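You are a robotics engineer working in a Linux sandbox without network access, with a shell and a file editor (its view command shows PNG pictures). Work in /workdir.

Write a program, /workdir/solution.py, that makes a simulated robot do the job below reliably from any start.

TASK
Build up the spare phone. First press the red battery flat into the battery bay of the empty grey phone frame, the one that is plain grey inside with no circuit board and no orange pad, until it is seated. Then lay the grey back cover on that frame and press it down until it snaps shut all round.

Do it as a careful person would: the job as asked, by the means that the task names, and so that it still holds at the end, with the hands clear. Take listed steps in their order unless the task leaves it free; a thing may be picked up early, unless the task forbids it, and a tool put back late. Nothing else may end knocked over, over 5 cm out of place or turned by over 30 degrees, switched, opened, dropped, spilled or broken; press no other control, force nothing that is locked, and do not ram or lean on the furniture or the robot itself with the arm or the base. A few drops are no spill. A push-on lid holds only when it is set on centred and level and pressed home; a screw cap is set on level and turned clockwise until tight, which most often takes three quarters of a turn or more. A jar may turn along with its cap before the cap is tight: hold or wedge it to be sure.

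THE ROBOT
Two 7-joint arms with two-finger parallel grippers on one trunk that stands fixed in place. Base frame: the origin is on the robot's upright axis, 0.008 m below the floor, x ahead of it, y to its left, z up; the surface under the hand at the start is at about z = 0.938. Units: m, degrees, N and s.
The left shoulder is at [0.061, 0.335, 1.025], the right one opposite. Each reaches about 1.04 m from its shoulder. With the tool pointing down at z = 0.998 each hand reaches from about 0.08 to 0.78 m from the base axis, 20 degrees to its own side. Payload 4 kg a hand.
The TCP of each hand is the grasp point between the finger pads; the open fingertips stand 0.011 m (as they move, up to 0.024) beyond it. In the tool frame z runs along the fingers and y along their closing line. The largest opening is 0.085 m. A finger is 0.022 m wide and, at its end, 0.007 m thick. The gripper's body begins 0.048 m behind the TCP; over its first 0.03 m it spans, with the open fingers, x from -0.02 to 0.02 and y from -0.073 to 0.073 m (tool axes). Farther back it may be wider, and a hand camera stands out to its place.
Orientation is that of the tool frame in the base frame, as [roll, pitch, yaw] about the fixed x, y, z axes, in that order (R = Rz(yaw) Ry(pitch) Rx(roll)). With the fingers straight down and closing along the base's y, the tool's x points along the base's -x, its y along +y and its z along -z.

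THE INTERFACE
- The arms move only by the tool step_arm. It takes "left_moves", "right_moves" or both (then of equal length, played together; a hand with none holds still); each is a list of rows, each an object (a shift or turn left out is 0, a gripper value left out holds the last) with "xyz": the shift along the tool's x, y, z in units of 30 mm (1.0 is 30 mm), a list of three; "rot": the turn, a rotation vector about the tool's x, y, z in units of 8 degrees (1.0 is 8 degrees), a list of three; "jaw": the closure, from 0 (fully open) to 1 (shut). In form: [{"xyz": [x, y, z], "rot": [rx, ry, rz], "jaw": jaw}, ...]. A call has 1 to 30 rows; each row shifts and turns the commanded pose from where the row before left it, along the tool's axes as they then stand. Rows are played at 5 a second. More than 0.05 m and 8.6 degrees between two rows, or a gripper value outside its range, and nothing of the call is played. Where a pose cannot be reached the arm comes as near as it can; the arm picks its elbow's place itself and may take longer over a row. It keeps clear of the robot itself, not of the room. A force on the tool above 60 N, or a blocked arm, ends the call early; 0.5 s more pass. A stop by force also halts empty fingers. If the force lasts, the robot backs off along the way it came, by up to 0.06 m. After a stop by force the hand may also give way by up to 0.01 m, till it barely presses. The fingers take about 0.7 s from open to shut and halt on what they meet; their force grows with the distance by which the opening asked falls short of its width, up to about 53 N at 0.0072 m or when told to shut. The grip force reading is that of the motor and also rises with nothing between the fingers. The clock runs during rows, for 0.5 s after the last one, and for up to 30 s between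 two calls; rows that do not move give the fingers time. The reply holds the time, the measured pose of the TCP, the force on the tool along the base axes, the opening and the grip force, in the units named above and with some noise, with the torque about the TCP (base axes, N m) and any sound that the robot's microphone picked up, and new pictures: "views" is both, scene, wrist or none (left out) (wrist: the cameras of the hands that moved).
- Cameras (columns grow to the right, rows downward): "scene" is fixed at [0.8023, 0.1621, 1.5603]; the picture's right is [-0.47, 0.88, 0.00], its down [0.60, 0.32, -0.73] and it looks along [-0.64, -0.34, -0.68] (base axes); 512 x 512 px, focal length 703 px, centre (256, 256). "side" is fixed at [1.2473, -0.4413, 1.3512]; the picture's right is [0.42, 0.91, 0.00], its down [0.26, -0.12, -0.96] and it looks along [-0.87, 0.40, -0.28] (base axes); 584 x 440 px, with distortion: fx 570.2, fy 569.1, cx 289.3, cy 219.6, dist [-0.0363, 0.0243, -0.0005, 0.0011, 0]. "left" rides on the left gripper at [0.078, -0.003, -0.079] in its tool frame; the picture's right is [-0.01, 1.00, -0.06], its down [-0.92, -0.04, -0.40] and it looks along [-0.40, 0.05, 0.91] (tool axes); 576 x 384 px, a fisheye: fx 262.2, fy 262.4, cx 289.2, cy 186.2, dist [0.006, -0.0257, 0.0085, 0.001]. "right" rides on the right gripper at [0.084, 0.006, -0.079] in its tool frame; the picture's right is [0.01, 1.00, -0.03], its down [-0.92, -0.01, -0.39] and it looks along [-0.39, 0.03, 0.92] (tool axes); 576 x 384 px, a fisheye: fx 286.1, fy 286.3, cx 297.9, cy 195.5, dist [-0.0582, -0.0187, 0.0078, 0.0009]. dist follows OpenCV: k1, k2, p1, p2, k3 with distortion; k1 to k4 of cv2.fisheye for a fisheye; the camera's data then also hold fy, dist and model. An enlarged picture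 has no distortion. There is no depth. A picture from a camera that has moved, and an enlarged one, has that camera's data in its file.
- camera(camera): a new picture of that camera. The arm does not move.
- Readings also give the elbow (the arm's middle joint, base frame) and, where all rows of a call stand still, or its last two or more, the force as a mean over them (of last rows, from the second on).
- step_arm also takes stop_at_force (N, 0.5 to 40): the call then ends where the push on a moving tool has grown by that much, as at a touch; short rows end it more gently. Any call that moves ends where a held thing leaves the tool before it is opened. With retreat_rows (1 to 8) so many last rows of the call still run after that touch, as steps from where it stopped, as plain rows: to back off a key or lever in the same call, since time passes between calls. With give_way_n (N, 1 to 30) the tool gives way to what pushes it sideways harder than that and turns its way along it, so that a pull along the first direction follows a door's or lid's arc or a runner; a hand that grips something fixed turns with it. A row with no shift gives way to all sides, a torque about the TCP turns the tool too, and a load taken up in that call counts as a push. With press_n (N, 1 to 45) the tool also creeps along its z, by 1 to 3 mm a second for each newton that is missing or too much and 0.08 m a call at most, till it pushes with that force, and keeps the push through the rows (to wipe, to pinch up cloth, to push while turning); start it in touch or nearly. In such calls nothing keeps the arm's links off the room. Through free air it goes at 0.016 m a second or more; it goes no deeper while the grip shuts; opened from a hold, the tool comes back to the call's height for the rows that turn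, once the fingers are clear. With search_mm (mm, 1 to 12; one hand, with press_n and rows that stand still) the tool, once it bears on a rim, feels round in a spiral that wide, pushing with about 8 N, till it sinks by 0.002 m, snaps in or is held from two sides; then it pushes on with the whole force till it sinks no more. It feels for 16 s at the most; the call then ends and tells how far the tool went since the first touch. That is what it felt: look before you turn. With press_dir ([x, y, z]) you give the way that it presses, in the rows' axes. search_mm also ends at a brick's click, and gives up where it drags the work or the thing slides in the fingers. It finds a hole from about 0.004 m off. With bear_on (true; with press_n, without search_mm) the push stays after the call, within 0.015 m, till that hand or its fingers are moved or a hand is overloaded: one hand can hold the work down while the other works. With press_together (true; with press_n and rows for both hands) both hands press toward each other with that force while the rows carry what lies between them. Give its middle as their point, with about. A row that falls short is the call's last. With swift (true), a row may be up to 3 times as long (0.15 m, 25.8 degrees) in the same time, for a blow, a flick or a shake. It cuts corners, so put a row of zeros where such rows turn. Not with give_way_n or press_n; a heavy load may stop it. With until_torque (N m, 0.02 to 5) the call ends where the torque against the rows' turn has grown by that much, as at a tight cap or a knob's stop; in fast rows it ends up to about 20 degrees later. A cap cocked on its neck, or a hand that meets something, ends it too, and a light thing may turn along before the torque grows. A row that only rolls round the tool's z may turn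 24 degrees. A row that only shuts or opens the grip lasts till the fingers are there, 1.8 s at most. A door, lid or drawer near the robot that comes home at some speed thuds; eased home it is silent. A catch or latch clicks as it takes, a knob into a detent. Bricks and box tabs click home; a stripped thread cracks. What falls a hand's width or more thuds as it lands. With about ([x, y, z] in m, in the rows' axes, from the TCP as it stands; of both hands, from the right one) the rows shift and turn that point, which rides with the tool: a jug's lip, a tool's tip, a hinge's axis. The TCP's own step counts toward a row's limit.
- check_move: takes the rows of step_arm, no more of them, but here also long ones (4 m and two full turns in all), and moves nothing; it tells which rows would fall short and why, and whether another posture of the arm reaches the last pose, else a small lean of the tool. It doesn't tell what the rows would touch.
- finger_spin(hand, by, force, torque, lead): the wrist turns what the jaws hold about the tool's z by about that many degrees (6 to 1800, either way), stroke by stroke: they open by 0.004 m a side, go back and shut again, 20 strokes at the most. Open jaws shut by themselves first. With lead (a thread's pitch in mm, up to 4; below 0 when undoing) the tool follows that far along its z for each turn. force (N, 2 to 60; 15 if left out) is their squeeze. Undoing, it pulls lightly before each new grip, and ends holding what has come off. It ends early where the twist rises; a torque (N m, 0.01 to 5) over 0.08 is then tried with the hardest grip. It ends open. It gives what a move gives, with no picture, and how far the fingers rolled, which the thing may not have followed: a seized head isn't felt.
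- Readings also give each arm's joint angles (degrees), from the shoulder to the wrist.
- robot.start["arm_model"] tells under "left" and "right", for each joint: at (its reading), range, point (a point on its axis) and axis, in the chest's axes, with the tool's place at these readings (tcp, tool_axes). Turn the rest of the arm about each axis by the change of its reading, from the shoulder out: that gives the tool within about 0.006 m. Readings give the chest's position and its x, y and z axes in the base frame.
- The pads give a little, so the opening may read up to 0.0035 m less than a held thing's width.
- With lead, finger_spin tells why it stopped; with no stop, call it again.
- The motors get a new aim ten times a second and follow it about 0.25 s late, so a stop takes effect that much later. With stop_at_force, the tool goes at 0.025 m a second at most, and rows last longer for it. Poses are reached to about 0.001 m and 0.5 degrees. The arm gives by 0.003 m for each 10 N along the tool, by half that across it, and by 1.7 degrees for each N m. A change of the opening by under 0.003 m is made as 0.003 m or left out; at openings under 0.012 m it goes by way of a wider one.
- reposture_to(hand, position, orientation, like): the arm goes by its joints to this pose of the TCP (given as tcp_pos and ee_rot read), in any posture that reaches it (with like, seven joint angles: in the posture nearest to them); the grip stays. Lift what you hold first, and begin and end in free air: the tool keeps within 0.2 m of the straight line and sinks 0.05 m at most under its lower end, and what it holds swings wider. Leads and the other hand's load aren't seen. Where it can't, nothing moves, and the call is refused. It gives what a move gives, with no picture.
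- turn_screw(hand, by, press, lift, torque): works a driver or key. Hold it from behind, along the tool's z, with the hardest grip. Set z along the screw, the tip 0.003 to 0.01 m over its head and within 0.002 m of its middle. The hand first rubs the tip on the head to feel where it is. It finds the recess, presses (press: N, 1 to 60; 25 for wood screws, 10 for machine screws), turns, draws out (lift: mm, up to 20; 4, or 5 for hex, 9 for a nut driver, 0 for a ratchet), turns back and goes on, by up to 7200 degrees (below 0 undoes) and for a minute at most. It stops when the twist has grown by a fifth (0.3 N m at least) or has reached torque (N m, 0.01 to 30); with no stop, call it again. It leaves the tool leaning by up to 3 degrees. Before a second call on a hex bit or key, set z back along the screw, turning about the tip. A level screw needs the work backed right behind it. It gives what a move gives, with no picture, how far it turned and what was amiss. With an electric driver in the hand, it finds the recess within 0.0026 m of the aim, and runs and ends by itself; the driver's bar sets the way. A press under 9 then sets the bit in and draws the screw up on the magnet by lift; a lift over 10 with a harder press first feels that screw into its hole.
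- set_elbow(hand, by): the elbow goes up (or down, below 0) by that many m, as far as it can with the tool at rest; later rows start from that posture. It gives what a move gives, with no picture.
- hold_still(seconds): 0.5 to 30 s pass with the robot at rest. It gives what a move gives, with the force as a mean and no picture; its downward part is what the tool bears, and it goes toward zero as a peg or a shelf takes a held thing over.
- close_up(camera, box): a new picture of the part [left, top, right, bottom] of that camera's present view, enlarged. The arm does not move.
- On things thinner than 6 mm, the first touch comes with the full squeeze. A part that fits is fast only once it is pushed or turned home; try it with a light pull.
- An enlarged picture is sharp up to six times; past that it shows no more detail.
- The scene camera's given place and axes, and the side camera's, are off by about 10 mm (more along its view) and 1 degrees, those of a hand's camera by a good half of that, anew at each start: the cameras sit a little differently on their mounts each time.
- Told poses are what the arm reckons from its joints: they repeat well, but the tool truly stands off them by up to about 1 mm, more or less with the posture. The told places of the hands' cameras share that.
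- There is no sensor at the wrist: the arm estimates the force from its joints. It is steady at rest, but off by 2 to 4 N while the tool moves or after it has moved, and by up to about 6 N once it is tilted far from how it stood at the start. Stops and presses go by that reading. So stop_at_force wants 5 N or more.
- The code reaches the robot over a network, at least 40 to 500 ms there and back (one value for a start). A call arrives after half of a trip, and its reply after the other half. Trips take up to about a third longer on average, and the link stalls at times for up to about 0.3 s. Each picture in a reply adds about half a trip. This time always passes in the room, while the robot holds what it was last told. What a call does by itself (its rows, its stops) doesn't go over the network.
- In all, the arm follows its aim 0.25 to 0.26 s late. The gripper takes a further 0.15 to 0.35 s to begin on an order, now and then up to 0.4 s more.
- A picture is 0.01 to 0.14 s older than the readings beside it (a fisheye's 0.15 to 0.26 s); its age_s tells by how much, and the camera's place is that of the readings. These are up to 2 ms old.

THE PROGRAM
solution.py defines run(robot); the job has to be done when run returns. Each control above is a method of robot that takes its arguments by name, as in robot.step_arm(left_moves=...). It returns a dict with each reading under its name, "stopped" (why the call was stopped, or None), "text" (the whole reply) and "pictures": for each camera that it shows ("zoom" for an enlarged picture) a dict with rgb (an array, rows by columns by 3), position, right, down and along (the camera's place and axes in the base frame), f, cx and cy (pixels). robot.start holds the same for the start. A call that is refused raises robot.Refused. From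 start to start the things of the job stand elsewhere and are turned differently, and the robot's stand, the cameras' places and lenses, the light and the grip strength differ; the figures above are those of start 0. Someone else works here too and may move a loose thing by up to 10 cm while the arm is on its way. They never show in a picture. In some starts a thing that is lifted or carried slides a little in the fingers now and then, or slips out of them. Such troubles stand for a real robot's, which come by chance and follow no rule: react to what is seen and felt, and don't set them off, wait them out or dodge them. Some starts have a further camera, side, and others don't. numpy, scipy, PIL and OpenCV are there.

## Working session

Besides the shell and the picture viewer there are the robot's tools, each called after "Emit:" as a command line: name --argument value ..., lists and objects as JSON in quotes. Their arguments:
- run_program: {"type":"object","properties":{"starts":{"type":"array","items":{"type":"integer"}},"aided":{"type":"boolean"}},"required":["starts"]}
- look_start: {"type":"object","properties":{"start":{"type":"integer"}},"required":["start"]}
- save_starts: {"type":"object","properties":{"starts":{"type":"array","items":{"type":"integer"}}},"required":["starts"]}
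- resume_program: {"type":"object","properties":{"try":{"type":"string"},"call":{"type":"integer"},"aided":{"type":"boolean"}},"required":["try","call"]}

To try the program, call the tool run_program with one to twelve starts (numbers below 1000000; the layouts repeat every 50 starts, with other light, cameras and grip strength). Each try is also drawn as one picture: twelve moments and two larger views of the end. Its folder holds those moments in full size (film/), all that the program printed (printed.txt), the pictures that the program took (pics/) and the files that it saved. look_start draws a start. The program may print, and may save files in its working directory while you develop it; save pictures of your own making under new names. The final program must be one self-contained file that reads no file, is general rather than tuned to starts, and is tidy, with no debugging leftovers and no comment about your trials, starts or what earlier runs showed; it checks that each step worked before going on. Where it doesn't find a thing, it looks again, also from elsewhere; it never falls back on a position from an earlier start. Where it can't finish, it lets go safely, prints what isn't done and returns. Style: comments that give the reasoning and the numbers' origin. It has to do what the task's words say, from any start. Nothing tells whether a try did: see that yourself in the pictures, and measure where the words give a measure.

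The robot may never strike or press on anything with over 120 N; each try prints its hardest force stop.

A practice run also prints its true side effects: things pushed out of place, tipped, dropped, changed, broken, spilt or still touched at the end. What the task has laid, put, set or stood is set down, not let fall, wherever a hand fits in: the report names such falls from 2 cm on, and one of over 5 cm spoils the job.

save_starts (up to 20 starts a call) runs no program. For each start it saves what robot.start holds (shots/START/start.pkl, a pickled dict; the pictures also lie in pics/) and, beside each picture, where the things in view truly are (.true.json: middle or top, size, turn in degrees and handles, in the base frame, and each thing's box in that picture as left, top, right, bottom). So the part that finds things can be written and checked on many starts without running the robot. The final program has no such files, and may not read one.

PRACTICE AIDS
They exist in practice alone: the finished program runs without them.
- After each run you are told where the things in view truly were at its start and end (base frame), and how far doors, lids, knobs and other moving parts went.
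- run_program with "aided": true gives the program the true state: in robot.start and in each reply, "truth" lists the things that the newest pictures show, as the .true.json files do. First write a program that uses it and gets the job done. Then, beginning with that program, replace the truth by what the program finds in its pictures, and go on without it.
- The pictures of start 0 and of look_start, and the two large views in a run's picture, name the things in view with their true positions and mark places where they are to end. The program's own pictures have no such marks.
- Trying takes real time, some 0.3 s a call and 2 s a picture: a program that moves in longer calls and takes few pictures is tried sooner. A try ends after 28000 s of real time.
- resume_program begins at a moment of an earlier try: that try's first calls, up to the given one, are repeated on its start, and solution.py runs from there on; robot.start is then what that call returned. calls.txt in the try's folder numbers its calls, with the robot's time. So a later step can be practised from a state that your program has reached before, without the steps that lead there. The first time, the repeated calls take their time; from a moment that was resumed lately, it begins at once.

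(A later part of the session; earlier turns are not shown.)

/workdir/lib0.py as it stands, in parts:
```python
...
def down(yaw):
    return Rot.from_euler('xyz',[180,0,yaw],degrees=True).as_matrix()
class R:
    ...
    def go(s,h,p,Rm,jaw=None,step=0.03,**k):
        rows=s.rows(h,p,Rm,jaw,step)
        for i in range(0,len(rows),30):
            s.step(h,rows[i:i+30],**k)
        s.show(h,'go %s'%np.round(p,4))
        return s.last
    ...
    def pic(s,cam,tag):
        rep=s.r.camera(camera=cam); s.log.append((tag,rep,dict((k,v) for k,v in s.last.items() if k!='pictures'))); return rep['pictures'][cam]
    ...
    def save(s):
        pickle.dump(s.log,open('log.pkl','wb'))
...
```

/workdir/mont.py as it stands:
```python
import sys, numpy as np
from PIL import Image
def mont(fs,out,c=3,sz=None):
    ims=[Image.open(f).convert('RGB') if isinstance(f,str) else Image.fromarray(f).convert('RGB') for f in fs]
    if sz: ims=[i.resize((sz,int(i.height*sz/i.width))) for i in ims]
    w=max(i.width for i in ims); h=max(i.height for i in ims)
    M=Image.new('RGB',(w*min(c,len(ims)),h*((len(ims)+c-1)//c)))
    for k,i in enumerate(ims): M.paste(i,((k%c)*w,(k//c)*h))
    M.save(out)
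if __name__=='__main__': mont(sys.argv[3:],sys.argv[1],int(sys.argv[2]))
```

View /workdir/pics/a.png

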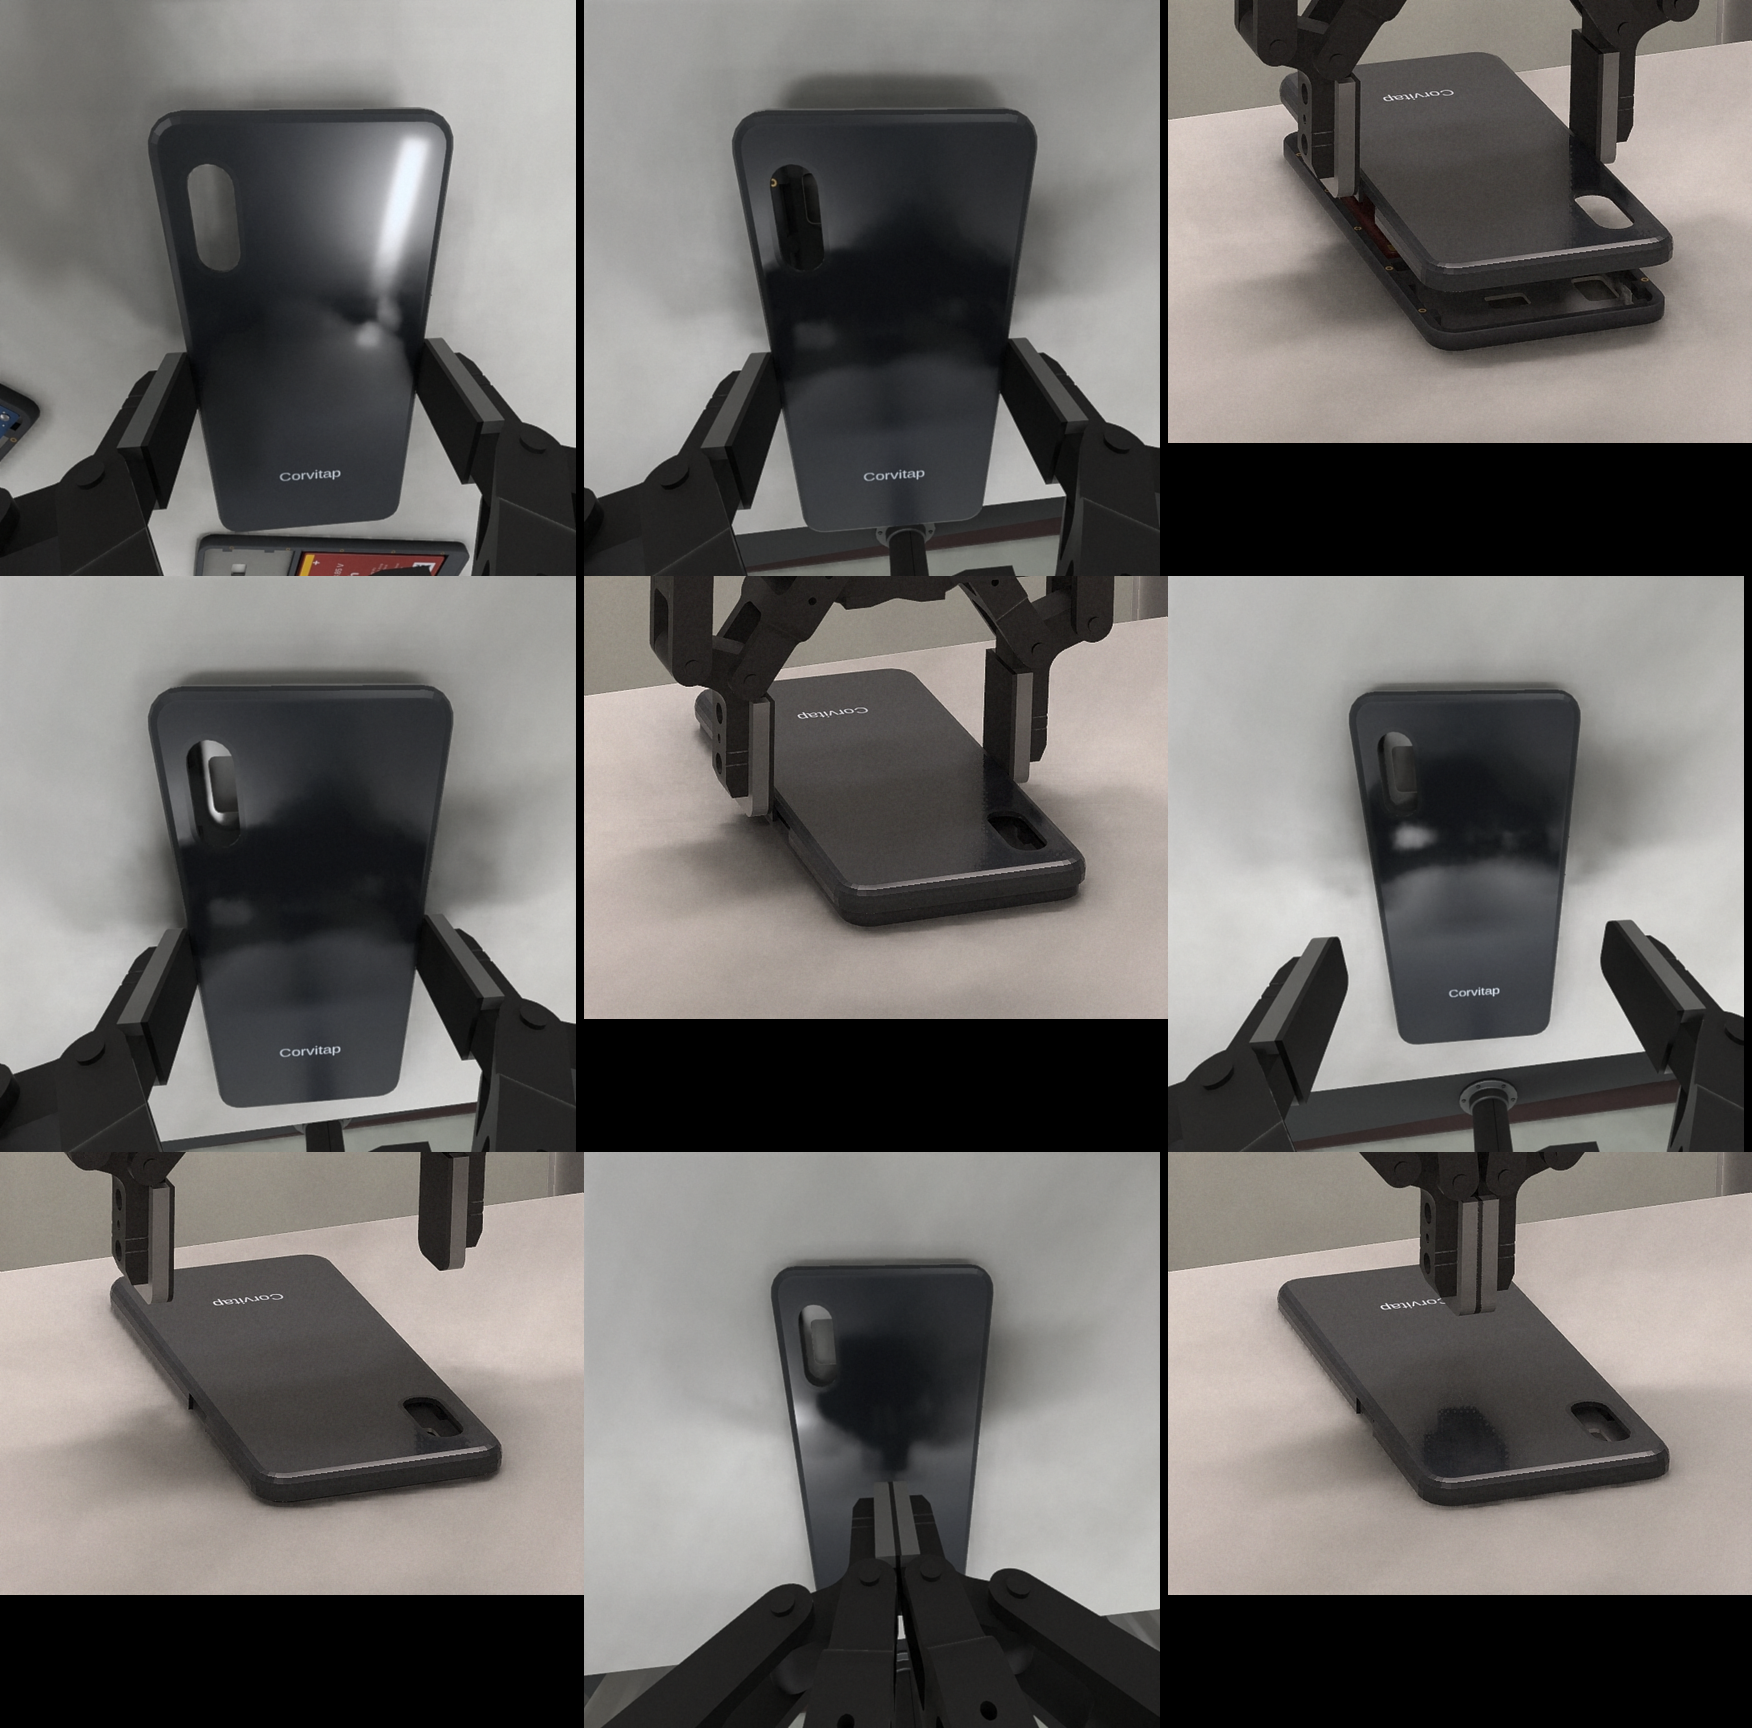

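```bash
cd /workdir; cat lib0.py > solution.py; cat >> solution.py <<'E'
def run(robot):
    r=R(robot); h='left'
    robot.start['pictures']['left']=r.pic(h,'x')
    Rm=down(353.55)
    c=np.array([0.41972,-0.02779,0.972])
    r.cmd[h]=(c,Rm)
    F=[0.42,-0.0278,0.945]
    sh=R.show; 
    def at(dx,dy):
        R.show=lambda *a:0
        r.go(h,c+Rm@[dx/1e3,dy/1e3,0.01],Rm)
        R.show=sh; print(dx,dy,end=' ')
        r.touch(h,0.018,8)
    for dx,dy in [(0,0),(0,-0.5),(0,-1),(0,-1.5),(0,-2),(0,0.5),(0,1),(-0.5,-0.5),(-1,-0.5),(-1.5,-0.5),(-2,-0.5),(0.5,-0.5),(1,-0.5),(1.5,-0.5),(-0.3,-0.5)]:
        at(dx,dy)
    r.side(F,'down')
    r.jaw(h,0.085); r.dz(h,-0.025,3)
    r.side(F,'rel')
    r.jaw(h,0.0)
    for dx,dy in [(60,25),(60,-25),(-60,-25),(-60,25),(0,0)]:
        r.go(h,c+Rm@[dx/1e3,dy/1e3,-0.006],Rm)
        r.touch(h,0.025)
        for i in range(8): r.dz(h,0.002)
        r.dz(h,-0.026,6)
        r.side(F,'pressed')
    r.save()
E
```

```text
(no output)
```

Emit:
resume_program --try "007_start0" --call 44 --aided true

```text
start 0: the program ran to its end; ended at 232 s after 97 calls; force stops 0; side effects: none; picture: runs/008_start0/film.png
truly, at the start (base frame, m): spare phone frame middle [0.42, -0.027, 0.941], turned -96.0 degrees; grey back cover middle [0.446, -0.195, 0.941], turned -175.0 degrees; red phone battery middle [0.425, 0.13, 0.94], turned 87.0 degrees; scrap shield can middle [0.603, 0.082, 0.946], turned 106.0 degrees; scrap shield can middle [0.598, 0.063, 0.946], turned -134.0 degrees; steel scrap dish middle [0.606, 0.071, 0.947], turned 106.0 degrees; battery bracket middle [0.603, -0.119, 0.945], turned to 0.0 degrees (shut 0.0, open 95.0); scrap shield can middle [0.617, 0.069, 0.946], turned -14.0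 degrees; black phone under repair middle [0.625, -0.123, 0.941], turned 139.0 degrees; corroded green board middle [0.62, 0.233, 0.939], turned -174.0 degrees; green phone battery middle [0.638, -0.108, 0.942], turned 139.0 degrees; cleaner start button middle [0.705, 0.197, 1.011], slid to -0.0 (shut 0.0, open 0.003); phone power key middle [0.57, -0.377, 0.941], slid to -0.0 (shut 0.0, open 0.001); black back cover middle [0.609, -0.361, 0.942], turned 173.0 degrees; hot plate dial middle [0.706, 0.025, 0.996], turned to 0.0 degrees (shut 0.0, open 90.0); customer phone middle [0.609, -0.361, 0.941], turned 173.0 degrees
truly, at the end (base frame, m): spare phone frame middle [0.419, -0.027, 0.941], turned -96.0 degrees; grey back cover middle [0.419, -0.027, 0.943], turned -96.0 degrees; scrap shield can middle [0.598, 0.063, 0.946], turned -134.0 degrees; battery bracket middle [0.603, -0.119, 0.945], turned to 0.0 degrees (shut 0.0, open 95.0); steel scrap dish middle [0.606, 0.071, 0.947], turned 106.0 degrees; scrap shield can middle [0.603, 0.082, 0.946], turned 106.0 degrees; scrap shield can middle [0.617, 0.069, 0.946], turned -14.0 degrees; black phone under repair middle [0.625, -0.123, 0.941], turned 139.0 degrees; green phone battery middle [0.638, -0.108, 0.942], turned 139.0 degrees; alcohol dispenser dish middle [0.61, -0.499, 1.023], slid to -0.0 (shut 0.0, open 0.005); hot plate dial middle [0.706, 0.025, 0.996], turned to 0.0 degrees (shut 0.0, open 90.0); alcohol dispenser middle [0.61, -0.499, 0.977], turned 94.0 degrees; corroded green board middle [0.62, 0.233, 0.939], turned -174.0 degrees; black spudger middle [0.742, -0.141, 0.94], turned 122.0 degrees; black back cover middle [0.609, -0.361, 0.942], turned 173.0 degrees; customer phone middle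 [0.609, -0.361, 0.941], turned 173.0 degrees
truly, parts that move: battery bracket turns from 0 (shut) to 95 (open) degrees: 0 at the start, 0 to 0 on the way, 0 at the end; cleaner start button slides from 0 (shut) to 3 (open) mm: -0 at the start, -0 to -0 on the way, -0 at the end; phone power key slides from 0 (shut) to 1 (open) mm: -0 at the start, -0 to -0 on the way, -0 at the end; hot plate dial turns from 0 (shut) to 90 (open) degrees: 0 at the start, 0 to 0 on the way, 0 at the end; alcohol dispenser dish slides from 0 (shut) to 5 (open) mm: -0 at the start, -0 to -0 on the way, -0 at the end
[0.3579, -0.0465, 0.9687] [179.9, -0.2, -6.3] F [-1.9, 2.4, 14.5] T [0.04, 0.25, 0.04] w 0.0 42.4 []
dz 0.0020 | t 208.1 [0.358, -0.0465, 0.9686] [179.9, -0.3, -6.3] F [-2.6, 3.3, 17.8] T [0.05, 0.26, 0.05] w 0.0 42.8 []
dz 0.0020 | t 209.4 [0.3581, -0.0466, 0.9686] [179.8, -0.3, -6.3] F [-3.4, 4.2, 21.2] T [0.06, 0.27, 0.08] w 0.0 43.1 []
dz 0.0020 | t 210.6 [0.3581, -0.0466, 0.9685] [179.8, -0.4, -6.2] F [-4.0, 5.0, 24.7] T [0.08, 0.29, 0.09] w 0.0 42.9 []
dz 0.0020 | t 211.9 [0.3581, -0.0467, 0.9685] [179.6, -0.5, -6.2] F [-3.8, 4.4, 27.5] T [0.07, 0.29, 0.11] w 0.0 42.7 []
dz -0.0260 | t 214.3 [0.3582, -0.0463, 0.9786] [-179.9, 0.1, -6.3] F [1.6, 0.6, -1.4] T [-0.12, 0.45, -0.05] w 0.0 43.3 []
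     spare phone frame [0.419, -0.027, 0.941] -96.0 0 [0.938, 0.943]
     red phone battery [0.399, -0.025, 0.942] -97.0 0 [0.94, 0.943]
     grey back cover [0.419, -0.027, 0.943] -96.0 0 [0.939, 0.946]
go [ 0.4197 -0.0278  0.978 ] | t 216.2 [0.4202, -0.0281, 0.9772] [-179.9, 0.1, -6.3] F [0.7, 1.8, 0.5] T [-0.28, 0.18, -0.17] w 0.0 42.5 []
touch | t 219.4 [0.4202, -0.0283, 0.9699] [-179.9, 0.1, -6.3] F [2.2, -0.5, 1.0] T [0.04, 0.44, -0.23] w 0.0 43.5 ['stopped in row 13 (left hand): force']
dz 0.0020 | t 220.8 [0.4204, -0.0285, 0.9698] [-179.9, 0.0, -6.3] F [2.0, -0.4, 3.5] T [0.05, 0.44, -0.23] w 0.0 43.2 []
dz 0.0020 | t 222.1 [0.4206, -0.0288, 0.9697] [-180.0, 0.0, -6.4] F [1.7, 0.1, 6.7] T [0.06, 0.46, -0.23] w 0.0 43.2 []
dz 0.0020 | t 223.4 [0.4207, -0.0288, 0.9696] [179.9, -0.1, -6.4] F [1.9, -0.5, 9.6] T [0.05, 0.46, -0.23] w 0.0 43.1 []
dz 0.0020 | t 224.6 [0.4207, -0.0288, 0.9695] [179.8, -0.2, -6.4] F [1.4, 0.0, 12.7] T [0.07, 0.49, -0.23] w 0.0 43.2 []
dz 0.0020 | t 225.9 [0.4207, -0.0288, 0.9693] [179.8, -0.2, -6.4] F [0.9, 0.6, 15.9] T [0.07, 0.51, -0.23] w 0.0 43.0 []
dz 0.0020 | t 227.2 [0.4207, -0.0288, 0.9692] [179.7, -0.3, -6.4] F [0.3, 1.3, 19.2] T [0.08, 0.53, -0.23] w 0.0 42.7 []
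dz 0.0020 | t 228.4 [0.4207, -0.0288, 0.9691] [179.7, -0.3, -6.4] F [-0.2, 1.9, 22.4] T [0.1, 0.56, -0.23] w 0.0 42.6 []
dz 0.0020 | t 229.7 [0.4208, -0.0289, 0.9691] [179.7, -0.3, -6.4] F [-0.5, 2.3, 24.0] T [0.11, 0.57, -0.23] w 0.0 42.5 []
dz -0.0260 | t 232.0 [0.4203, -0.0286, 0.9796] [-179.9, 0.1, -6.3] F [-0.3, -0.3, 0.7] T [0.0, 0.07, -0.27] w 0.0 41.9 []
     spare phone frame [0.419, -0.027, 0.941] -96.0 0 [0.938, 0.943]
     grey back cover [0.419, -0.027, 0.943] -96.0 0 [0.939, 0.946]
     red phone battery [0.399, -0.025, 0.942] -96.0 0 [0.94, 0.943]
```

```bash
cd /workdir/runs/008*; sed -e 's/ T \[[^]]*\]//; s/| t [0-9.]*//' printed.txt | grep -v "red phone" | head -62
```

```text
0 0 touch  [0.4198, -0.028, 0.9544] [179.9, 0.0, -6.3] F [1.3, 0.1, 1.0] w 0.0756 19.8 ['stopped in row 10 (left hand): force']
0 -0.5 touch  [0.4203, -0.0277, 0.9545] [179.9, 0.0, -6.3] F [0.0, -0.4, 1.3] w 0.0756 20.1 ['stopped in row 12 (left hand): force']
0 -1 touch  [0.4203, -0.0276, 0.9545] [179.8, 0.0, -6.3] F [1.0, -1.8, 2.0] w 0.0756 20.0 ['stopped in row 14 (left hand): force']
0 -1.5 touch  [0.4204, -0.0264, 0.9562] [180.0, 0.2, -6.4] F [0.5, 0.9, 1.1] w 0.0756 19.7 ['stopped in row 10 (left hand): force']
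0 -2 touch  [0.4202, -0.0259, 0.9545] [179.9, -0.3, -6.3] F [-0.4, 1.5, 1.5] w 0.0756 19.4 ['stopped in row 14 (left hand): force']
0 0.5 touch  [0.4203, -0.0283, 0.959] [179.9, -0.6, -6.2] F [0.9, -0.3, 2.5] w 0.0756 19.7 ['stopped in row 8 (left hand): force']
0 1 touch  [0.4209, -0.0294, 0.9589] [179.9, -0.4, -6.1] F [0.5, -0.5, 3.6] w 0.0756 19.9 ['stopped in row 9 (left hand): force']
-0.5 -0.5 touch  [0.4199, -0.0274, 0.9544] [179.9, -0.3, -6.1] F [-0.1, 0.5, 2.3] w 0.0756 20.3 ['stopped in row 13 (left hand): force']
-1 -0.5 touch  [0.4192, -0.0276, 0.9588] [179.9, -0.3, -6.1] F [1.2, 0.0, 0.3] w 0.0756 19.7 ['stopped in row 9 (left hand): force']
-1.5 -0.5 touch  [0.4192, -0.0277, 0.9581] [179.9, -0.2, -6.1] F [-0.5, 0.3, -0.9] w 0.0756 19.5 ['stopped in row 7 (left hand): force']
-2 -0.5 touch  [0.4184, -0.0275, 0.9542] [179.8, 0.2, -6.4] F [0.5, -0.9, 3.0] w 0.0756 20.3 ['stopped in row 14 (left hand): force']
0.5 -0.5 touch  [0.4209, -0.0275, 0.9543] [179.9, -0.4, -6.4] F [1.4, 1.4, 2.1] w 0.0756 19.9 ['stopped in row 12 (left hand): force']
1 -0.5 touch  [0.4216, -0.0281, 0.9544] [179.9, -0.3, -6.4] F [0.7, -0.4, 1.2] w 0.0756 19.7 ['stopped in row 14 (left hand): force']
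1.5 -0.5 touch  [0.4213, -0.0281, 0.9543] [179.9, -0.3, -6.4] F [0.4, 0.5, 0.9] w 0.0756 19.9 ['stopped in row 13 (left hand): force']
-0.3 -0.5 touch  [0.4197, -0.0271, 0.9545] [-179.9, 0.1, -6.4] F [1.3, -0.4, 0.5] w 0.0756 19.8 ['stopped in row 9 (left hand): force']
     spare phone frame [0.42, -0.027, 0.941] -97.0 0 [0.938, 0.943]
     grey back cover [0.42, -0.027, 0.943] -97.0 1 [0.938, 0.948]
jaw 0.0850  [0.4197, -0.0272, 0.9545] [-179.9, 0.1, -6.3] F [1.4, -0.4, 0.1] w 0.0852 0.0 []
dz -0.0250  [0.4201, -0.0277, 0.979] [-179.9, 0.1, -6.3] F [0.1, -0.9, 0.8] w 0.0852 0.0 []
     spare phone frame [0.42, -0.027, 0.941] -97.0 0 [0.938, 0.943]
     grey back cover [0.42, -0.027, 0.943] -96.0 0 [0.939, 0.946]
jaw 0.0000  [0.42, -0.0277, 0.9788] [-179.9, 0.1, -6.3] F [0.2, -0.9, 0.9] w 0.0 42.7 []
go [ 0.4765 -0.0594  0.978 ]  [0.4773, -0.0596, 0.9777] [-179.9, 0.1, -6.3] F [0.1, -0.3, 1.7] w 0.0 42.4 []
touch  [0.4774, -0.0598, 0.9691] [-179.9, 0.1, -6.3] F [1.1, 0.4, 2.5] w 0.0 43.0 ['stopped in row 14 (left hand): force']
dz 0.0020  [0.4774, -0.0597, 0.969] [-179.9, 0.1, -6.3] F [0.9, 0.7, 4.6] w 0.0 43.0 []
dz 0.0020  [0.4774, -0.0598, 0.9689] [-180.0, 0.1, -6.3] F [0.4, 1.1, 7.5] w 0.0 43.5 []
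dz 0.0020  [0.4775, -0.0598, 0.9688] [-180.0, 0.0, -6.3] F [0.0, 1.6, 10.3] w 0.0 43.1 []
dz 0.0020  [0.4776, -0.0599, 0.9688] [179.9, 0.0, -6.3] F [-0.4, 2.0, 13.2] w 0.0 42.8 []
dz 0.0020  [0.4776, -0.0599, 0.9688] [179.8, -0.2, -6.4] F [0.0, 1.3, 15.5] w 0.0 42.5 []
dz 0.0020  [0.4777, -0.06, 0.9687] [179.7, -0.2, -6.4] F [-0.6, 1.9, 18.4] w 0.0 42.9 []
dz 0.0020  [0.4777, -0.0601, 0.9687] [179.7, -0.4, -6.4] F [-0.3, 2.9, 21.2] w 0.0 42.5 []
dz 0.0020  [0.4778, -0.0602, 0.9687] [179.7, -0.4, -6.4] F [-1.0, 3.6, 24.1] w 0.0 43.0 []
dz -0.0260  [0.4772, -0.0595, 0.9782] [-179.9, 0.1, -6.3] F [0.1, -0.2, 0.7] w 0.0 42.9 []
     spare phone frame [0.42, -0.027, 0.941] -96.0 0 [0.938, 0.943]
     grey back cover [0.419, -0.027, 0.943] -96.0 0 [0.939, 0.946]
go [ 0.4821 -0.0097  0.978 ]  [0.4829, -0.0098, 0.9776] [-179.9, 0.1, -6.3] F [0.2, -1.1, -0.6] w 0.0 42.9 []
touch  [0.483, -0.0098, 0.9689] [-179.9, 0.1, -6.3] F [-0.2, 0.2, 0.5] w 0.0 43.0 ['stopped in row 13 (left hand): force']
dz 0.0020  [0.483, -0.0099, 0.9688] [-179.9, 0.0, -6.3] F [-0.5, 0.4, 3.0] w 0.0 42.9 []
dz 0.0020  [0.4831, -0.0099, 0.9687] [-180.0, -0.1, -6.3] F [-1.2, 1.0, 5.9] w 0.0 43.0 []
dz 0.0020  [0.4832, -0.01, 0.9686] [-180.0, -0.2, -6.3] F [-1.8, 1.5, 9.0] w 0.0 43.0 []
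dz 0.0020  [0.4831, -0.0101, 0.9685] [179.9, -0.4, -6.3] F [-0.4, 1.0, 11.7] w 0.0 42.6 []
dz 0.0020  [0.4832, -0.0101, 0.9685] [179.9, -0.5, -6.3] F [-1.2, 1.7, 14.8] w 0.0 42.8 []
dz 0.0020  [0.4832, -0.0102, 0.9684] [179.8, -0.6, -6.4] F [-2.1, 2.4, 17.9] w 0.0 43.0 []
dz 0.0020  [0.4835, -0.0104, 0.9682] [179.8, -0.7, -6.4] F [-2.4, 2.8, 19.4] w 0.0 42.3 []
dz 0.0020  [0.4836, -0.0106, 0.9682] [179.7, -0.8, -6.4] F [-3.2, 3.4, 22.5] w 0.0 42.8 []
dz -0.0260  [0.4825, -0.0099, 0.9787] [-179.9, 0.1, -6.3] F [0.5, -0.3, -0.1] w 0.0 42.3 []
     spare phone frame [0.419, -0.027, 0.941] -96.0 0 [0.938, 0.943]
     grey back cover [0.419, -0.027, 0.943] -96.0 0 [0.939, 0.946]
go [0.3629 0.0038 0.978 ]  [0.3631, 0.0036, 0.9772] [-179.9, 0.1, -6.3] F [1.2, 0.4, -0.2] w 0.0 42.6 []
touch  [0.3634, 0.0038, 0.9692] [-179.9, 0.1, -6.3] F [0.5, -0.5, 1.8] w 0.0 43.4 ['stopped in row 12 (left hand): force']
dz 0.0020  [0.3634, 0.0038, 0.969] [-179.9, 0.0, -6.4] F [0.0, 0.2, 4.6] w 0.0 42.6 []
dz 0.0020  [0.3634, 0.0037, 0.9689] [-180.0, -0.1, -6.4] F [-0.6, 0.9, 8.4] w 0.0 43.2 []
dz 0.0020  [0.3635, 0.0037, 0.9688] [-180.0, -0.2, -6.4] F [-1.2, 1.6, 12.2] w 0.0 42.9 []
dz 0.0020  [0.3636, 0.0036, 0.9687] [179.9, -0.2, -6.4] F [-1.8, 2.3, 15.9] w 0.0 42.9 []
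dz 0.0020  [0.3639, 0.0034, 0.9684] [179.9, -0.3, -6.4] F [-2.3, 3.0, 19.4] w 0.0 42.9 []
dz 0.0020  [0.364, 0.0032, 0.9684] [179.9, -0.4, -6.4] F [-1.2, 3.8, 21.1] w 0.0 42.5 []
dz 0.0020  [0.364, 0.0032, 0.9683] [179.8, -0.5, -6.3] F [-1.0, 3.1, 24.3] w 0.0 43.0 []
dz 0.0020  [0.3641, 0.0032, 0.9683] [179.7, -0.5, -6.3] F [-1.6, 3.8, 28.0] w 0.0 42.6 []
dz -0.0260  [0.3627, 0.0037, 0.9786] [-179.9, 0.1, -6.3] F [0.9, 0.1, 0.8] w 0.0 42.1 []
     spare phone frame [0.419, -0.027, 0.941] -96.0 0 [0.938, 0.943]
     grey back cover [0.419, -0.027, 0.943] -96.0 0 [0.939, 0.946]
go [ 0.3573 -0.0459  0.978 ]  [0.3574, -0.0469, 0.9778] [-179.9, 0.1, -6.4] F [1.8, -0.8, 1.5] w 0.0 42.1 []
```

```bash
cd /workdir; mkdir -p src; cat > src/a_vision.py <<'E'
from collections import namedtuple

import cv2
import numpy as np
from scipy import ndimage
from scipy.optimize import least_squares
from scipy.spatial.transform import Rotation

MM = 0.001

Part = namedtuple("Part", "name width length height corner profile")
FRAME = Part("frame", 71.5 * MM, 154 * MM, 5.6 * MM, 9 * MM, ((0, 0), (0, 5.0 * MM)))
COVER = Part("cover", 75.5 * MM, 158 * MM, 6.8 * MM, 11 * MM,
             ((0, 0), (0, 4.6 * MM), (2 * MM, 6.8 * MM)))
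BATTERY = Part("battery", 61 * MM, 82 * MM, 3.6 * MM, 3 * MM, ((0, 0), (0, 3.2 * MM)))


def pose_of(position, rotation):
    pose = np.eye(4)
    pose[:3, :3], pose[:3, 3] = rotation, position
    return pose


def shift(x=0.0, y=0.0, z=0.0):
    return pose_of([x, y, z], np.eye(3))


def turn(degrees):
    return pose_of([0, 0, 0], Rotation.from_euler("z", degrees, degrees=True).as_matrix())


def twist(six):
    """The pose given by a shift (m) and a rotation vector (rad)."""
    return pose_of(six[:3], Rotation.from_rotvec(six[3:]).as_matrix())


def lying(x, y, z, yaw):
    return shift(x, y, z) @ turn(yaw)


def yaw_of(pose):
    return float(np.degrees(np.arctan2(pose[1, 0], pose[0, 0])))


def wrap(degrees):
    return (degrees + 180.0) % 360.0 - 180.0


def apply(pose, points):
    return np.asarray(points) @ pose[:3, :3].T + pose[:3, 3]


inverse = np.linalg.inv


def tip_reach(opening):
    return float(np.interp(opening / MM, [0, 34.4, 61.2, 68.4, 76.4, 80.4, 85.2],
                           [23.8, 22.7, 18.2, 16.4, 13.8, 12.4, 10.5])) * MM


def camera_pose(picture):
    axes = np.stack([picture["right"], picture["down"], picture["along"]], axis=1)
    return pose_of(picture["position"], Rotation.from_matrix(axes).as_matrix())


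def to_pixels(lens, points):
    """Pixels of points given in the camera's own axes."""
    x, y, z = np.moveaxis(points, -1, 0)
    if lens.get("model") == "fisheye":
        radius = np.maximum(np.hypot(x, y), 1e-9)
        angle = np.arctan2(radius, z)
        scale = angle * np.polyval([*lens["dist"][::-1], 1.0], angle ** 2) / radius
    else:
        scale = 1.0 / np.maximum(z, 1e-3)
    return np.stack([lens["cx"] + lens["f"] * scale * x,
                     lens["cy"] + lens.get("fy", lens["f"]) * scale * y], axis=-1)


class View:
    """One picture of a hand's camera, with where the camera and the tool stood."""

    def __init__(self, picture, hand):
        self.lens, self.hand, self.opening = picture, hand, hand.opening
        self.told = camera_pose(picture)
        self.tool = self.told @ inverse(hand.camera_in_tool)
        rgb = picture["rgb"].astype(np.float32)
        grey = rgb.mean(axis=2)
        low, high = np.percentile(grey, [70, 90])
        self.rgb = rgb / np.maximum(np.median(rgb[(grey >= low) & (grey <= high)], axis=0), 1.0)

    @property
    def camera(self):
        return self.told @ self.hand.mount

    def contrast(self, part):
        """An image that steps up from the part to what lies round it."""
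        if part is BATTERY:
            return (self.rgb[..., 2] - self.rgb[..., 0]) / (self.rgb.sum(axis=2) + 0.3)
        return np.minimum(self.rgb.mean(axis=2), 1.15)

    def sample(self, image, points):
        pixels = to_pixels(self.lens, apply(inverse(self.camera), points)).astype(np.float32)
        return cv2.remap(image, pixels, None, cv2.INTER_LINEAR, borderMode=cv2.BORDER_REPLICATE)

    def shows(self, points):
        """Which points lie in the picture and not behind the hand's own fingers."""
        seen = apply(inverse(self.camera), points)
        pixels = to_pixels(self.lens, seen)
        inside = ((pixels > 2) & (pixels < np.array(self.rgb.shape[1::-1]) - 3)).all(axis=-1)
        inside &= seen[..., 2] > 0.5 * np.linalg.norm(seen, axis=-1)
        eye = (inverse(self.tool) @ self.camera)[:3, 3]
        rays = apply(inverse(self.tool), points) - eye
        ahead = np.minimum(rays[..., 0], -1e-6)
        margin = 2 * MM if self.hand.calibrated else 7 * MM
        for face in (11 * MM + margin, 0.0, -11 * MM - margin):
            along = (face - eye[0]) / ahead
            out = np.abs(eye[1] + along * rays[..., 1]) - self.opening / 2
            up = tip_reach(self.opening) - eye[2] - along * rays[..., 2]
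            finger = (up > -margin) & (out > -margin) & (out < 12 * MM + 0.6 * up + margin)
            inside &= ~((along < 1.02) & (finger | (up > 48 * MM)))
        return inside

    def pixel_size(self, point):
        return float(np.linalg.norm(point - self.camera[:3, 3])) / self.lens["f"]


def grid(pose, half_x, half_y, step):
    """Points of a rectangle in the pose's xy plane; columns run along its x, rows along its y."""
    nx, ny = int(round(half_x / step)), int(round(half_y / step))
    y, x = np.mgrid[-ny:ny + 1, -nx:nx + 1] * step
    return apply(pose, np.stack([x, y, np.zeros_like(x)], axis=-1))


FULL_EDGE = 0.16


def find_outlines(view, part, around, radius, turns, step, count=1):
    """Rough places of the part's outline within radius of a pose, as (support, pose), best first."""
    half = radius + np.hypot(part.width, part.length) / 2 + 4 * step
    points = grid(around @ shift(z=0.7 * part.height), half, half, step)
    blur = max(0.4 * step / view.pixel_size(around[:3, 3]), 0.3)
    image = view.sample(cv2.GaussianBlur(view.contrast(part), (0, 0), blur), points)
    shown = cv2.erode(view.shows(points).astype(np.float32), np.ones((3, 3)))
    size = image.shape[0]
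    middle = size // 2
    span = int(radius / step)
    halves = np.array([part.width, part.length]) / 2 / step
    scores = []
    for angle in turns:
        warp = cv2.getRotationMatrix2D((middle, middle), float(angle), 1.0)
        turned = cv2.warpAffine(image, warp, (size, size), borderMode=cv2.BORDER_REPLICATE)
        known = cv2.warpAffine(shown, warp, (size, size))
        total = 0.0
        for axis in (0, 1):
            rise = np.roll(turned, -1, 1 - axis) - np.roll(turned, 1, 1 - axis)
            run = 2 * int(halves[1 - axis] - part.corner / step) + 1
            for sign in (-1, 1):
                support = known * np.clip(sign * rise / FULL_EDGE, 0, 1) + (1 - known) * 0.25
                side = cv2.blur(support, (1, run) if axis == 0 else (run, 1))
                centre = middle + sign * halves[axis] * np.eye(2)[axis]
                total = total + cv2.getRectSubPix(side, (2 * span + 1,) * 2, tuple(centre)) / 4
        scores.append(total)
    scores = ndimage.gaussian_filter(np.array(scores), 0.5, mode="nearest")
    best, which = scores.max(axis=0), scores.argmax(axis=0)
    found = []
    for _ in range(count):
        row, column = np.unravel_index(best.argmax(), best.shape)
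        found.append((float(best[row, column]),
                      around @ lying((column - span) * step, (row - span) * step, 0,
                                     turns[which[row, column]])))
        cv2.circle(best, (int(column), int(row)), int(0.6 * part.width / step), 0.0, -1)
    return found


def outline(part):
    """Points every 3 mm along the four straight sides, their outward normals and sides."""
    points, normals, sides = [], [], []
    halves = (part.width / 2, part.length / 2)
    for side, (axis, sign) in enumerate([(0, -1), (0, 1), (1, -1), (1, 1)]):
        run = halves[1 - axis] - part.corner - 1 * MM
        for along in np.linspace(-run, run, int(2 * run / (3 * MM)) + 1):
            normals.append(sign * np.eye(3)[axis])
            points.append(normals[-1] * halves[axis] + along * np.eye(3)[1 - axis])
            sides.append(side)
    return np.array(points), np.array(normals), np.array(sides)


Edges = namedtuple("Edges", "points tangents rays sides weights expected")


def find_edges(view, part, pose, reach):
    """Sight rays to the part's silhouette, looked for within reach of where pose puts it."""
    feet, normals, sides = outline(part)
    tangents = np.cross([0, 0, 1.0], normals)
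    eye = (inverse(pose) @ view.camera)[:3, 3]
    rings = np.array([feet - inset * normals + [0, 0, z] for inset, z in part.profile])
    outward = ((rings - eye) * normals).sum(axis=2) / (eye[2] - rings[..., 2])
    ring = outward.argmax(axis=0)
    points = rings[ring, np.arange(len(feet))]

    pixel = view.pixel_size(pose[:3, 3])
    step = pixel / 3
    offsets = np.arange(-int(reach / step) - 6, int(reach / step) + 7) * step
    across = points[:, None] + offsets[:, None] * normals[:, None]
    image = view.contrast(part)
    profiles = np.mean([view.sample(image, apply(pose, across + along * tangents[:, None]))
                        for along in np.linspace(-1.2, 1.2, 7) * MM], axis=0)
    rise = 10 * ndimage.gaussian_filter1d(profiles, 2.5, axis=1, order=1, mode="nearest")
    shown = view.shows(apply(pose, points))
    keep, hits = [], []
    for i in np.flatnonzero(shown):
        before, here, after = rise[i, 5:-7], rise[i, 6:-6], rise[i, 7:-5]
        peaks = np.flatnonzero((here > before) & (here >= after)
                               & (here > max(0.4 * FULL_EDGE, 0.5 * here.max())))
        if len(peaks):
            j = peaks[-1]
            fine = 0.5 * (before[j] - after[j]) / (before[j] - 2 * here[j] + after[j])
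            keep.append(i)
            hits.append(points[i] + (offsets[6 + j] + fine * step) * normals[i])
    rays = apply(inverse(view.camera) @ pose, np.reshape(hits, (-1, 3)))
    weights = np.where(ring == 0, 0.4, 1.0)
    return Edges(points[keep], tangents[keep], rays, sides[keep], weights[keep], int(shown.sum()))


def misses(edges, part_in_camera):
    """By how much (m) each sight ray passes the edge that it belongs to."""
    square = np.cross(edges.rays, edges.tangents @ part_in_camera[:3, :3].T)
    square /= np.linalg.norm(square, axis=1, keepdims=True)
    return (apply(part_in_camera, edges.points) * square).sum(axis=1)


def softened(residuals):
    """Residuals whose squares sum to the Cauchy loss, so that stray edges count for little."""
    return np.sign(residuals) * np.sqrt(np.log1p(residuals ** 2))


Fit = namedtuple("Fit", "pose support edges view")


def fit_outline(view, part, guess, height_doubt, tilt_doubt, reach=2.5 * MM):
    doubt = np.array([10 * MM, 10 * MM, height_doubt, *np.radians([tilt_doubt, tilt_doubt, 5])])
    change = np.zeros(6)
    for within in (reach, max(reach / 2, 1.2 * MM), 0.8 * MM):
        edges = find_edges(view, part, guess @ twist(change * doubt), within)
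        if len(edges.points) < 20:
            return Fit(guess, 0.0, edges, view)
        seen = inverse(view.camera) @ guess

        def residuals(x):
            miss = misses(edges, seen @ twist(x * doubt))
            return np.concatenate([softened(miss * edges.weights / (within / 5)), x])

        change = least_squares(residuals, change, method="lm", max_nfev=300).x
    good = np.abs(misses(edges, seen @ twist(change * doubt))) * edges.weights < 0.3 * MM
    per_side = np.bincount(edges.sides[good], minlength=4)
    pinned = per_side[:2].max() >= 8 and per_side[2:].max() >= 6 and (per_side >= 4).sum() >= 3
    return Fit(guess @ twist(change * doubt), good.sum() / edges.expected * pinned, edges, view)
E
cat > off.py <<'E'
import sys; sys.path.insert(0,'src')
from a_vision import *
import pickle
from mont import mont
np.set_printoptions(precision=2,suppress=True,linewidth=170)
class FH:
    def __init__(s,pic,rep,h):
        s.camera_in_tool=inverse(pose_of(rep[h+'_tcp_pos'],Rotation.from_euler('xyz',rep[h+'_ee_rot'],degrees=True).as_matrix()))@camera_pose(pic)
        s.mount=np.eye(4); s.opening=rep[h+'_gripper_width']; s.calibrated=False
def draw(view,fits,part=None):
    im=np.ascontiguousarray(view.lens['rgb']).copy()
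    for part,f in fits:
        pose=f.pose if hasattr(f,'pose') else f
        P=apply(pose,outline(part)[0]+[0,0,part.profile[1][1]]); sh=view.shows(P)
        if hasattr(f,'edges') and len(f.edges.points):
            good=np.abs(misses(f.edges,inverse(view.camera)@pose))*f.edges.weights<0.3e-3
            for uv,g in zip(to_pixels(view.lens,f.edges.rays),good): cv2.circle(im,tuple(int(round(a)) for a in uv),1,(0,255,0) if g else (255,0,255),-1)
            P=P[~sh]; sh=sh[~sh]
        for uv,s in zip(to_pixels(view.lens,apply(inverse(view.camera),P)),sh): cv2.circle(im,tuple(int(round(a)) for a in uv),0 if s else 1,(255,0,0) if s else (0,128,255),-1)
    return im
E
cat > t1.py <<'E'
from off import *
import time
L=pickle.load(open('runs/004_start0/log.pkl','rb'))
H=FH(L[0][1]['pictures']['zoom'],L[0][2],'left')
G={'frame':(FRAME,lying(.42,-.027,.938,-96)),'bat':(BATTERY,lying(.425,.13,.938,87)),'cov':(COVER,lying(.446,-.195,.938,-175))}
x,_=pickle.load(open('ba1.pkl','rb')); H.mount=twist(x[:6]); H.calibrated=True
ims=[];FS=[]
for t,r,s in L:
    v=View(r['pictures']['zoom'],H); part,g=G[t]; g=g@shift(z=-0.0007)
    t0=time.time(); (sc,p),=find_outlines(v,part,g,0.02,np.arange(-6,6.1,1),1e-3); t1=time.time()
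    f=fit_outline(v,part,p,0.2e-3,0.05)
    print(t,'%.2f %.2f'%(sc,f.support),p[:3,3]*1e3,f.pose[:3,3]*1e3,'%.2f'%yaw_of(f.pose),'%.2f %.2f'%(t1-t0,time.time()-t1))
    ims.append(draw(v,[(part,f)])); FS.append((t,f))
mont([ims[i] for i in (1,14,15,17,22,29,30,32,34)],'pics/a.png',3)
pickle.dump(FS,open('t1.pkl','wb'))
E
python3 t1.py
```

```text
frame 0.64 1.00 [419.9  -27.99 937.3 ] [419.69 -27.94 937.45] -96.47 0.03 0.03
frame 0.64 1.00 [420.89 -28.1  937.3 ] [419.76 -27.96 937.27] -96.48 0.02 0.03
frame 0.43 0.00 [400.01 -25.9  937.3 ] [400.06 -25.5  937.53] -96.44 0.02 0.03
frame 0.62 1.00 [420.99 -27.1  937.3 ] [419.71 -27.71 937.5 ] -96.44 0.02 0.03
frame 0.64 1.00 [420.1  -26.01 937.3 ] [419.85 -28.   937.22] -96.43 0.02 0.03
frame 0.62 0.94 [421.1  -26.11 937.3 ] [419.99 -27.95 937.29] -96.43 0.02 0.03
frame 0.62 1.00 [419.69 -29.98 937.3 ] [419.92 -27.54 937.24] -96.47 0.02 0.03
frame 0.61 0.98 [420.89 -28.1  937.3 ] [419.93 -27.74 937.42] -96.44 0.02 0.04
frame 0.72 1.00 [418.9  -27.89 937.3 ] [419.45 -27.82 937.27] -96.52 0.02 0.03
frame 0.65 1.00 [421.99 -27.21 937.3 ] [419.85 -27.79 937.26] -96.50 0.02 0.03
frame 0.63 1.00 [418.9  -27.89 937.3 ] [419.6  -27.99 937.4 ] -96.47 0.02 0.03
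frame 0.62 1.00 [420.89 -28.1  937.3 ] [419.57 -27.93 937.47] -96.46 0.02 0.03
frame 0.62 1.00 [418.9  -27.89 937.3 ] [419.62 -27.85 937.37] -96.47 0.02 0.03
frame 0.63 1.00 [419.9  -27.99 937.3 ] [419.59 -27.92 937.28] -96.47 0.02 0.03
frame 0.53 1.00 [418.69 -29.88 937.3 ] [419.75 -27.95 937.35] -96.41 0.02 0.03
frame 0.57 1.00 [419.69 -29.98 937.3 ] [419.69 -27.8  937.08] -96.46 0.02 0.03
frame 0.63 1.00 [418.9  -27.89 937.3 ] [419.59 -27.63 937.22] -96.48 0.02 0.03
frame 0.64 1.00 [420.99 -27.1  937.3 ] [419.68 -27.63 937.26] -96.46 0.02 0.04
frame 0.58 1.00 [418.9  -27.89 937.3 ] [419.48 -27.92 937.26] -96.47 0.02 0.03
frame 0.65 1.00 [420.89 -28.1  937.3 ] [420.36 -28.   937.34] -96.46 0.02 0.03
frame 0.63 1.00 [419.01 -26.9  937.3 ] [419.75 -27.66 937.22] -96.43 0.02 0.03
frame 0.66 1.00 [420.  -27.  937.3] [419.83 -27.7  937.16] -96.42 0.02 0.03
bat 0.87 1.00 [424.95 129.   937.3 ] [424.61 129.23 936.65] 86.72 0.01 0.03
bat 0.86 1.00 [424.95 129.   937.3 ] [424.37 129.41 936.71] 86.64 0.01 0.03
bat 0.90 1.00 [424.95 129.   937.3 ] [424.8  129.7  936.34] 86.63 0.01 0.03
bat 0.93 1.00 [424.95 129.   937.3 ] [425.08 129.36 936.79] 86.66 0.02 0.03
bat 0.68 1.00 [424.95 129.   937.3 ] [424.86 129.36 936.76] 86.69 0.01 0.03
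bat 0.85 1.00 [424.95 129.   937.3 ] [425.21 129.4  936.62] 86.67 0.01 0.03
bat 0.95 1.00 [424.95 129.   937.3 ] [425.1  129.26 936.42] 86.68 0.01 0.03
cov 0.63 1.00 [ 445.09 -196.08  937.3 ] [ 445.89 -195.42  936.78] -175.09 0.03 0.03
cov 0.61 0.94 [ 445.   -195.09  937.3 ] [ 445.91 -195.62  936.82] -175.02 0.03 0.03
cov 0.41 0.00 [ 444.92 -194.09  937.3 ] [ 446.01 -195.59  937.18] -175.05 0.03 0.03
cov 0.38 0.00 [ 445.18 -197.08  937.3 ] [ 445.43 -197.47  937.3 ] 179.04 0.03 0.04
cov 0.66 1.00 [ 445.   -195.09  937.3 ] [ 445.4  -194.51  936.24] -175.13 0.03 0.04
cov 0.67 1.00 [ 445.09 -196.08  937.3 ] [ 445.54 -195.42  936.22] -175.13 0.03 0.03
cov 0.64 1.00 [ 445.09 -196.08  937.3 ] [ 445.46 -195.49  936.45] -175.08 0.03 0.03
cov 0.50 0.00 [ 444.95 -183.05  937.3 ] [ 444.39 -182.9   936.44] -175.10 0.03 0.03
cov 0.58 0.88 [ 446.  -195.   937.3] [ 445.9  -195.83  937.16] -175.30 0.03 0.04
cov 0.67 1.00 [ 446.  -195.   937.3] [ 445.66 -195.65  936.73] -175.14 0.03 0.03
cov 0.62 0.96 [ 446.  -195.   937.3] [ 445.59 -195.02  936.22] -175.14 0.02 0.03
cov 0.64 0.96 [ 446.  -195.   937.3] [ 445.69 -195.76  936.23] -175.11 0.02 0.04
```

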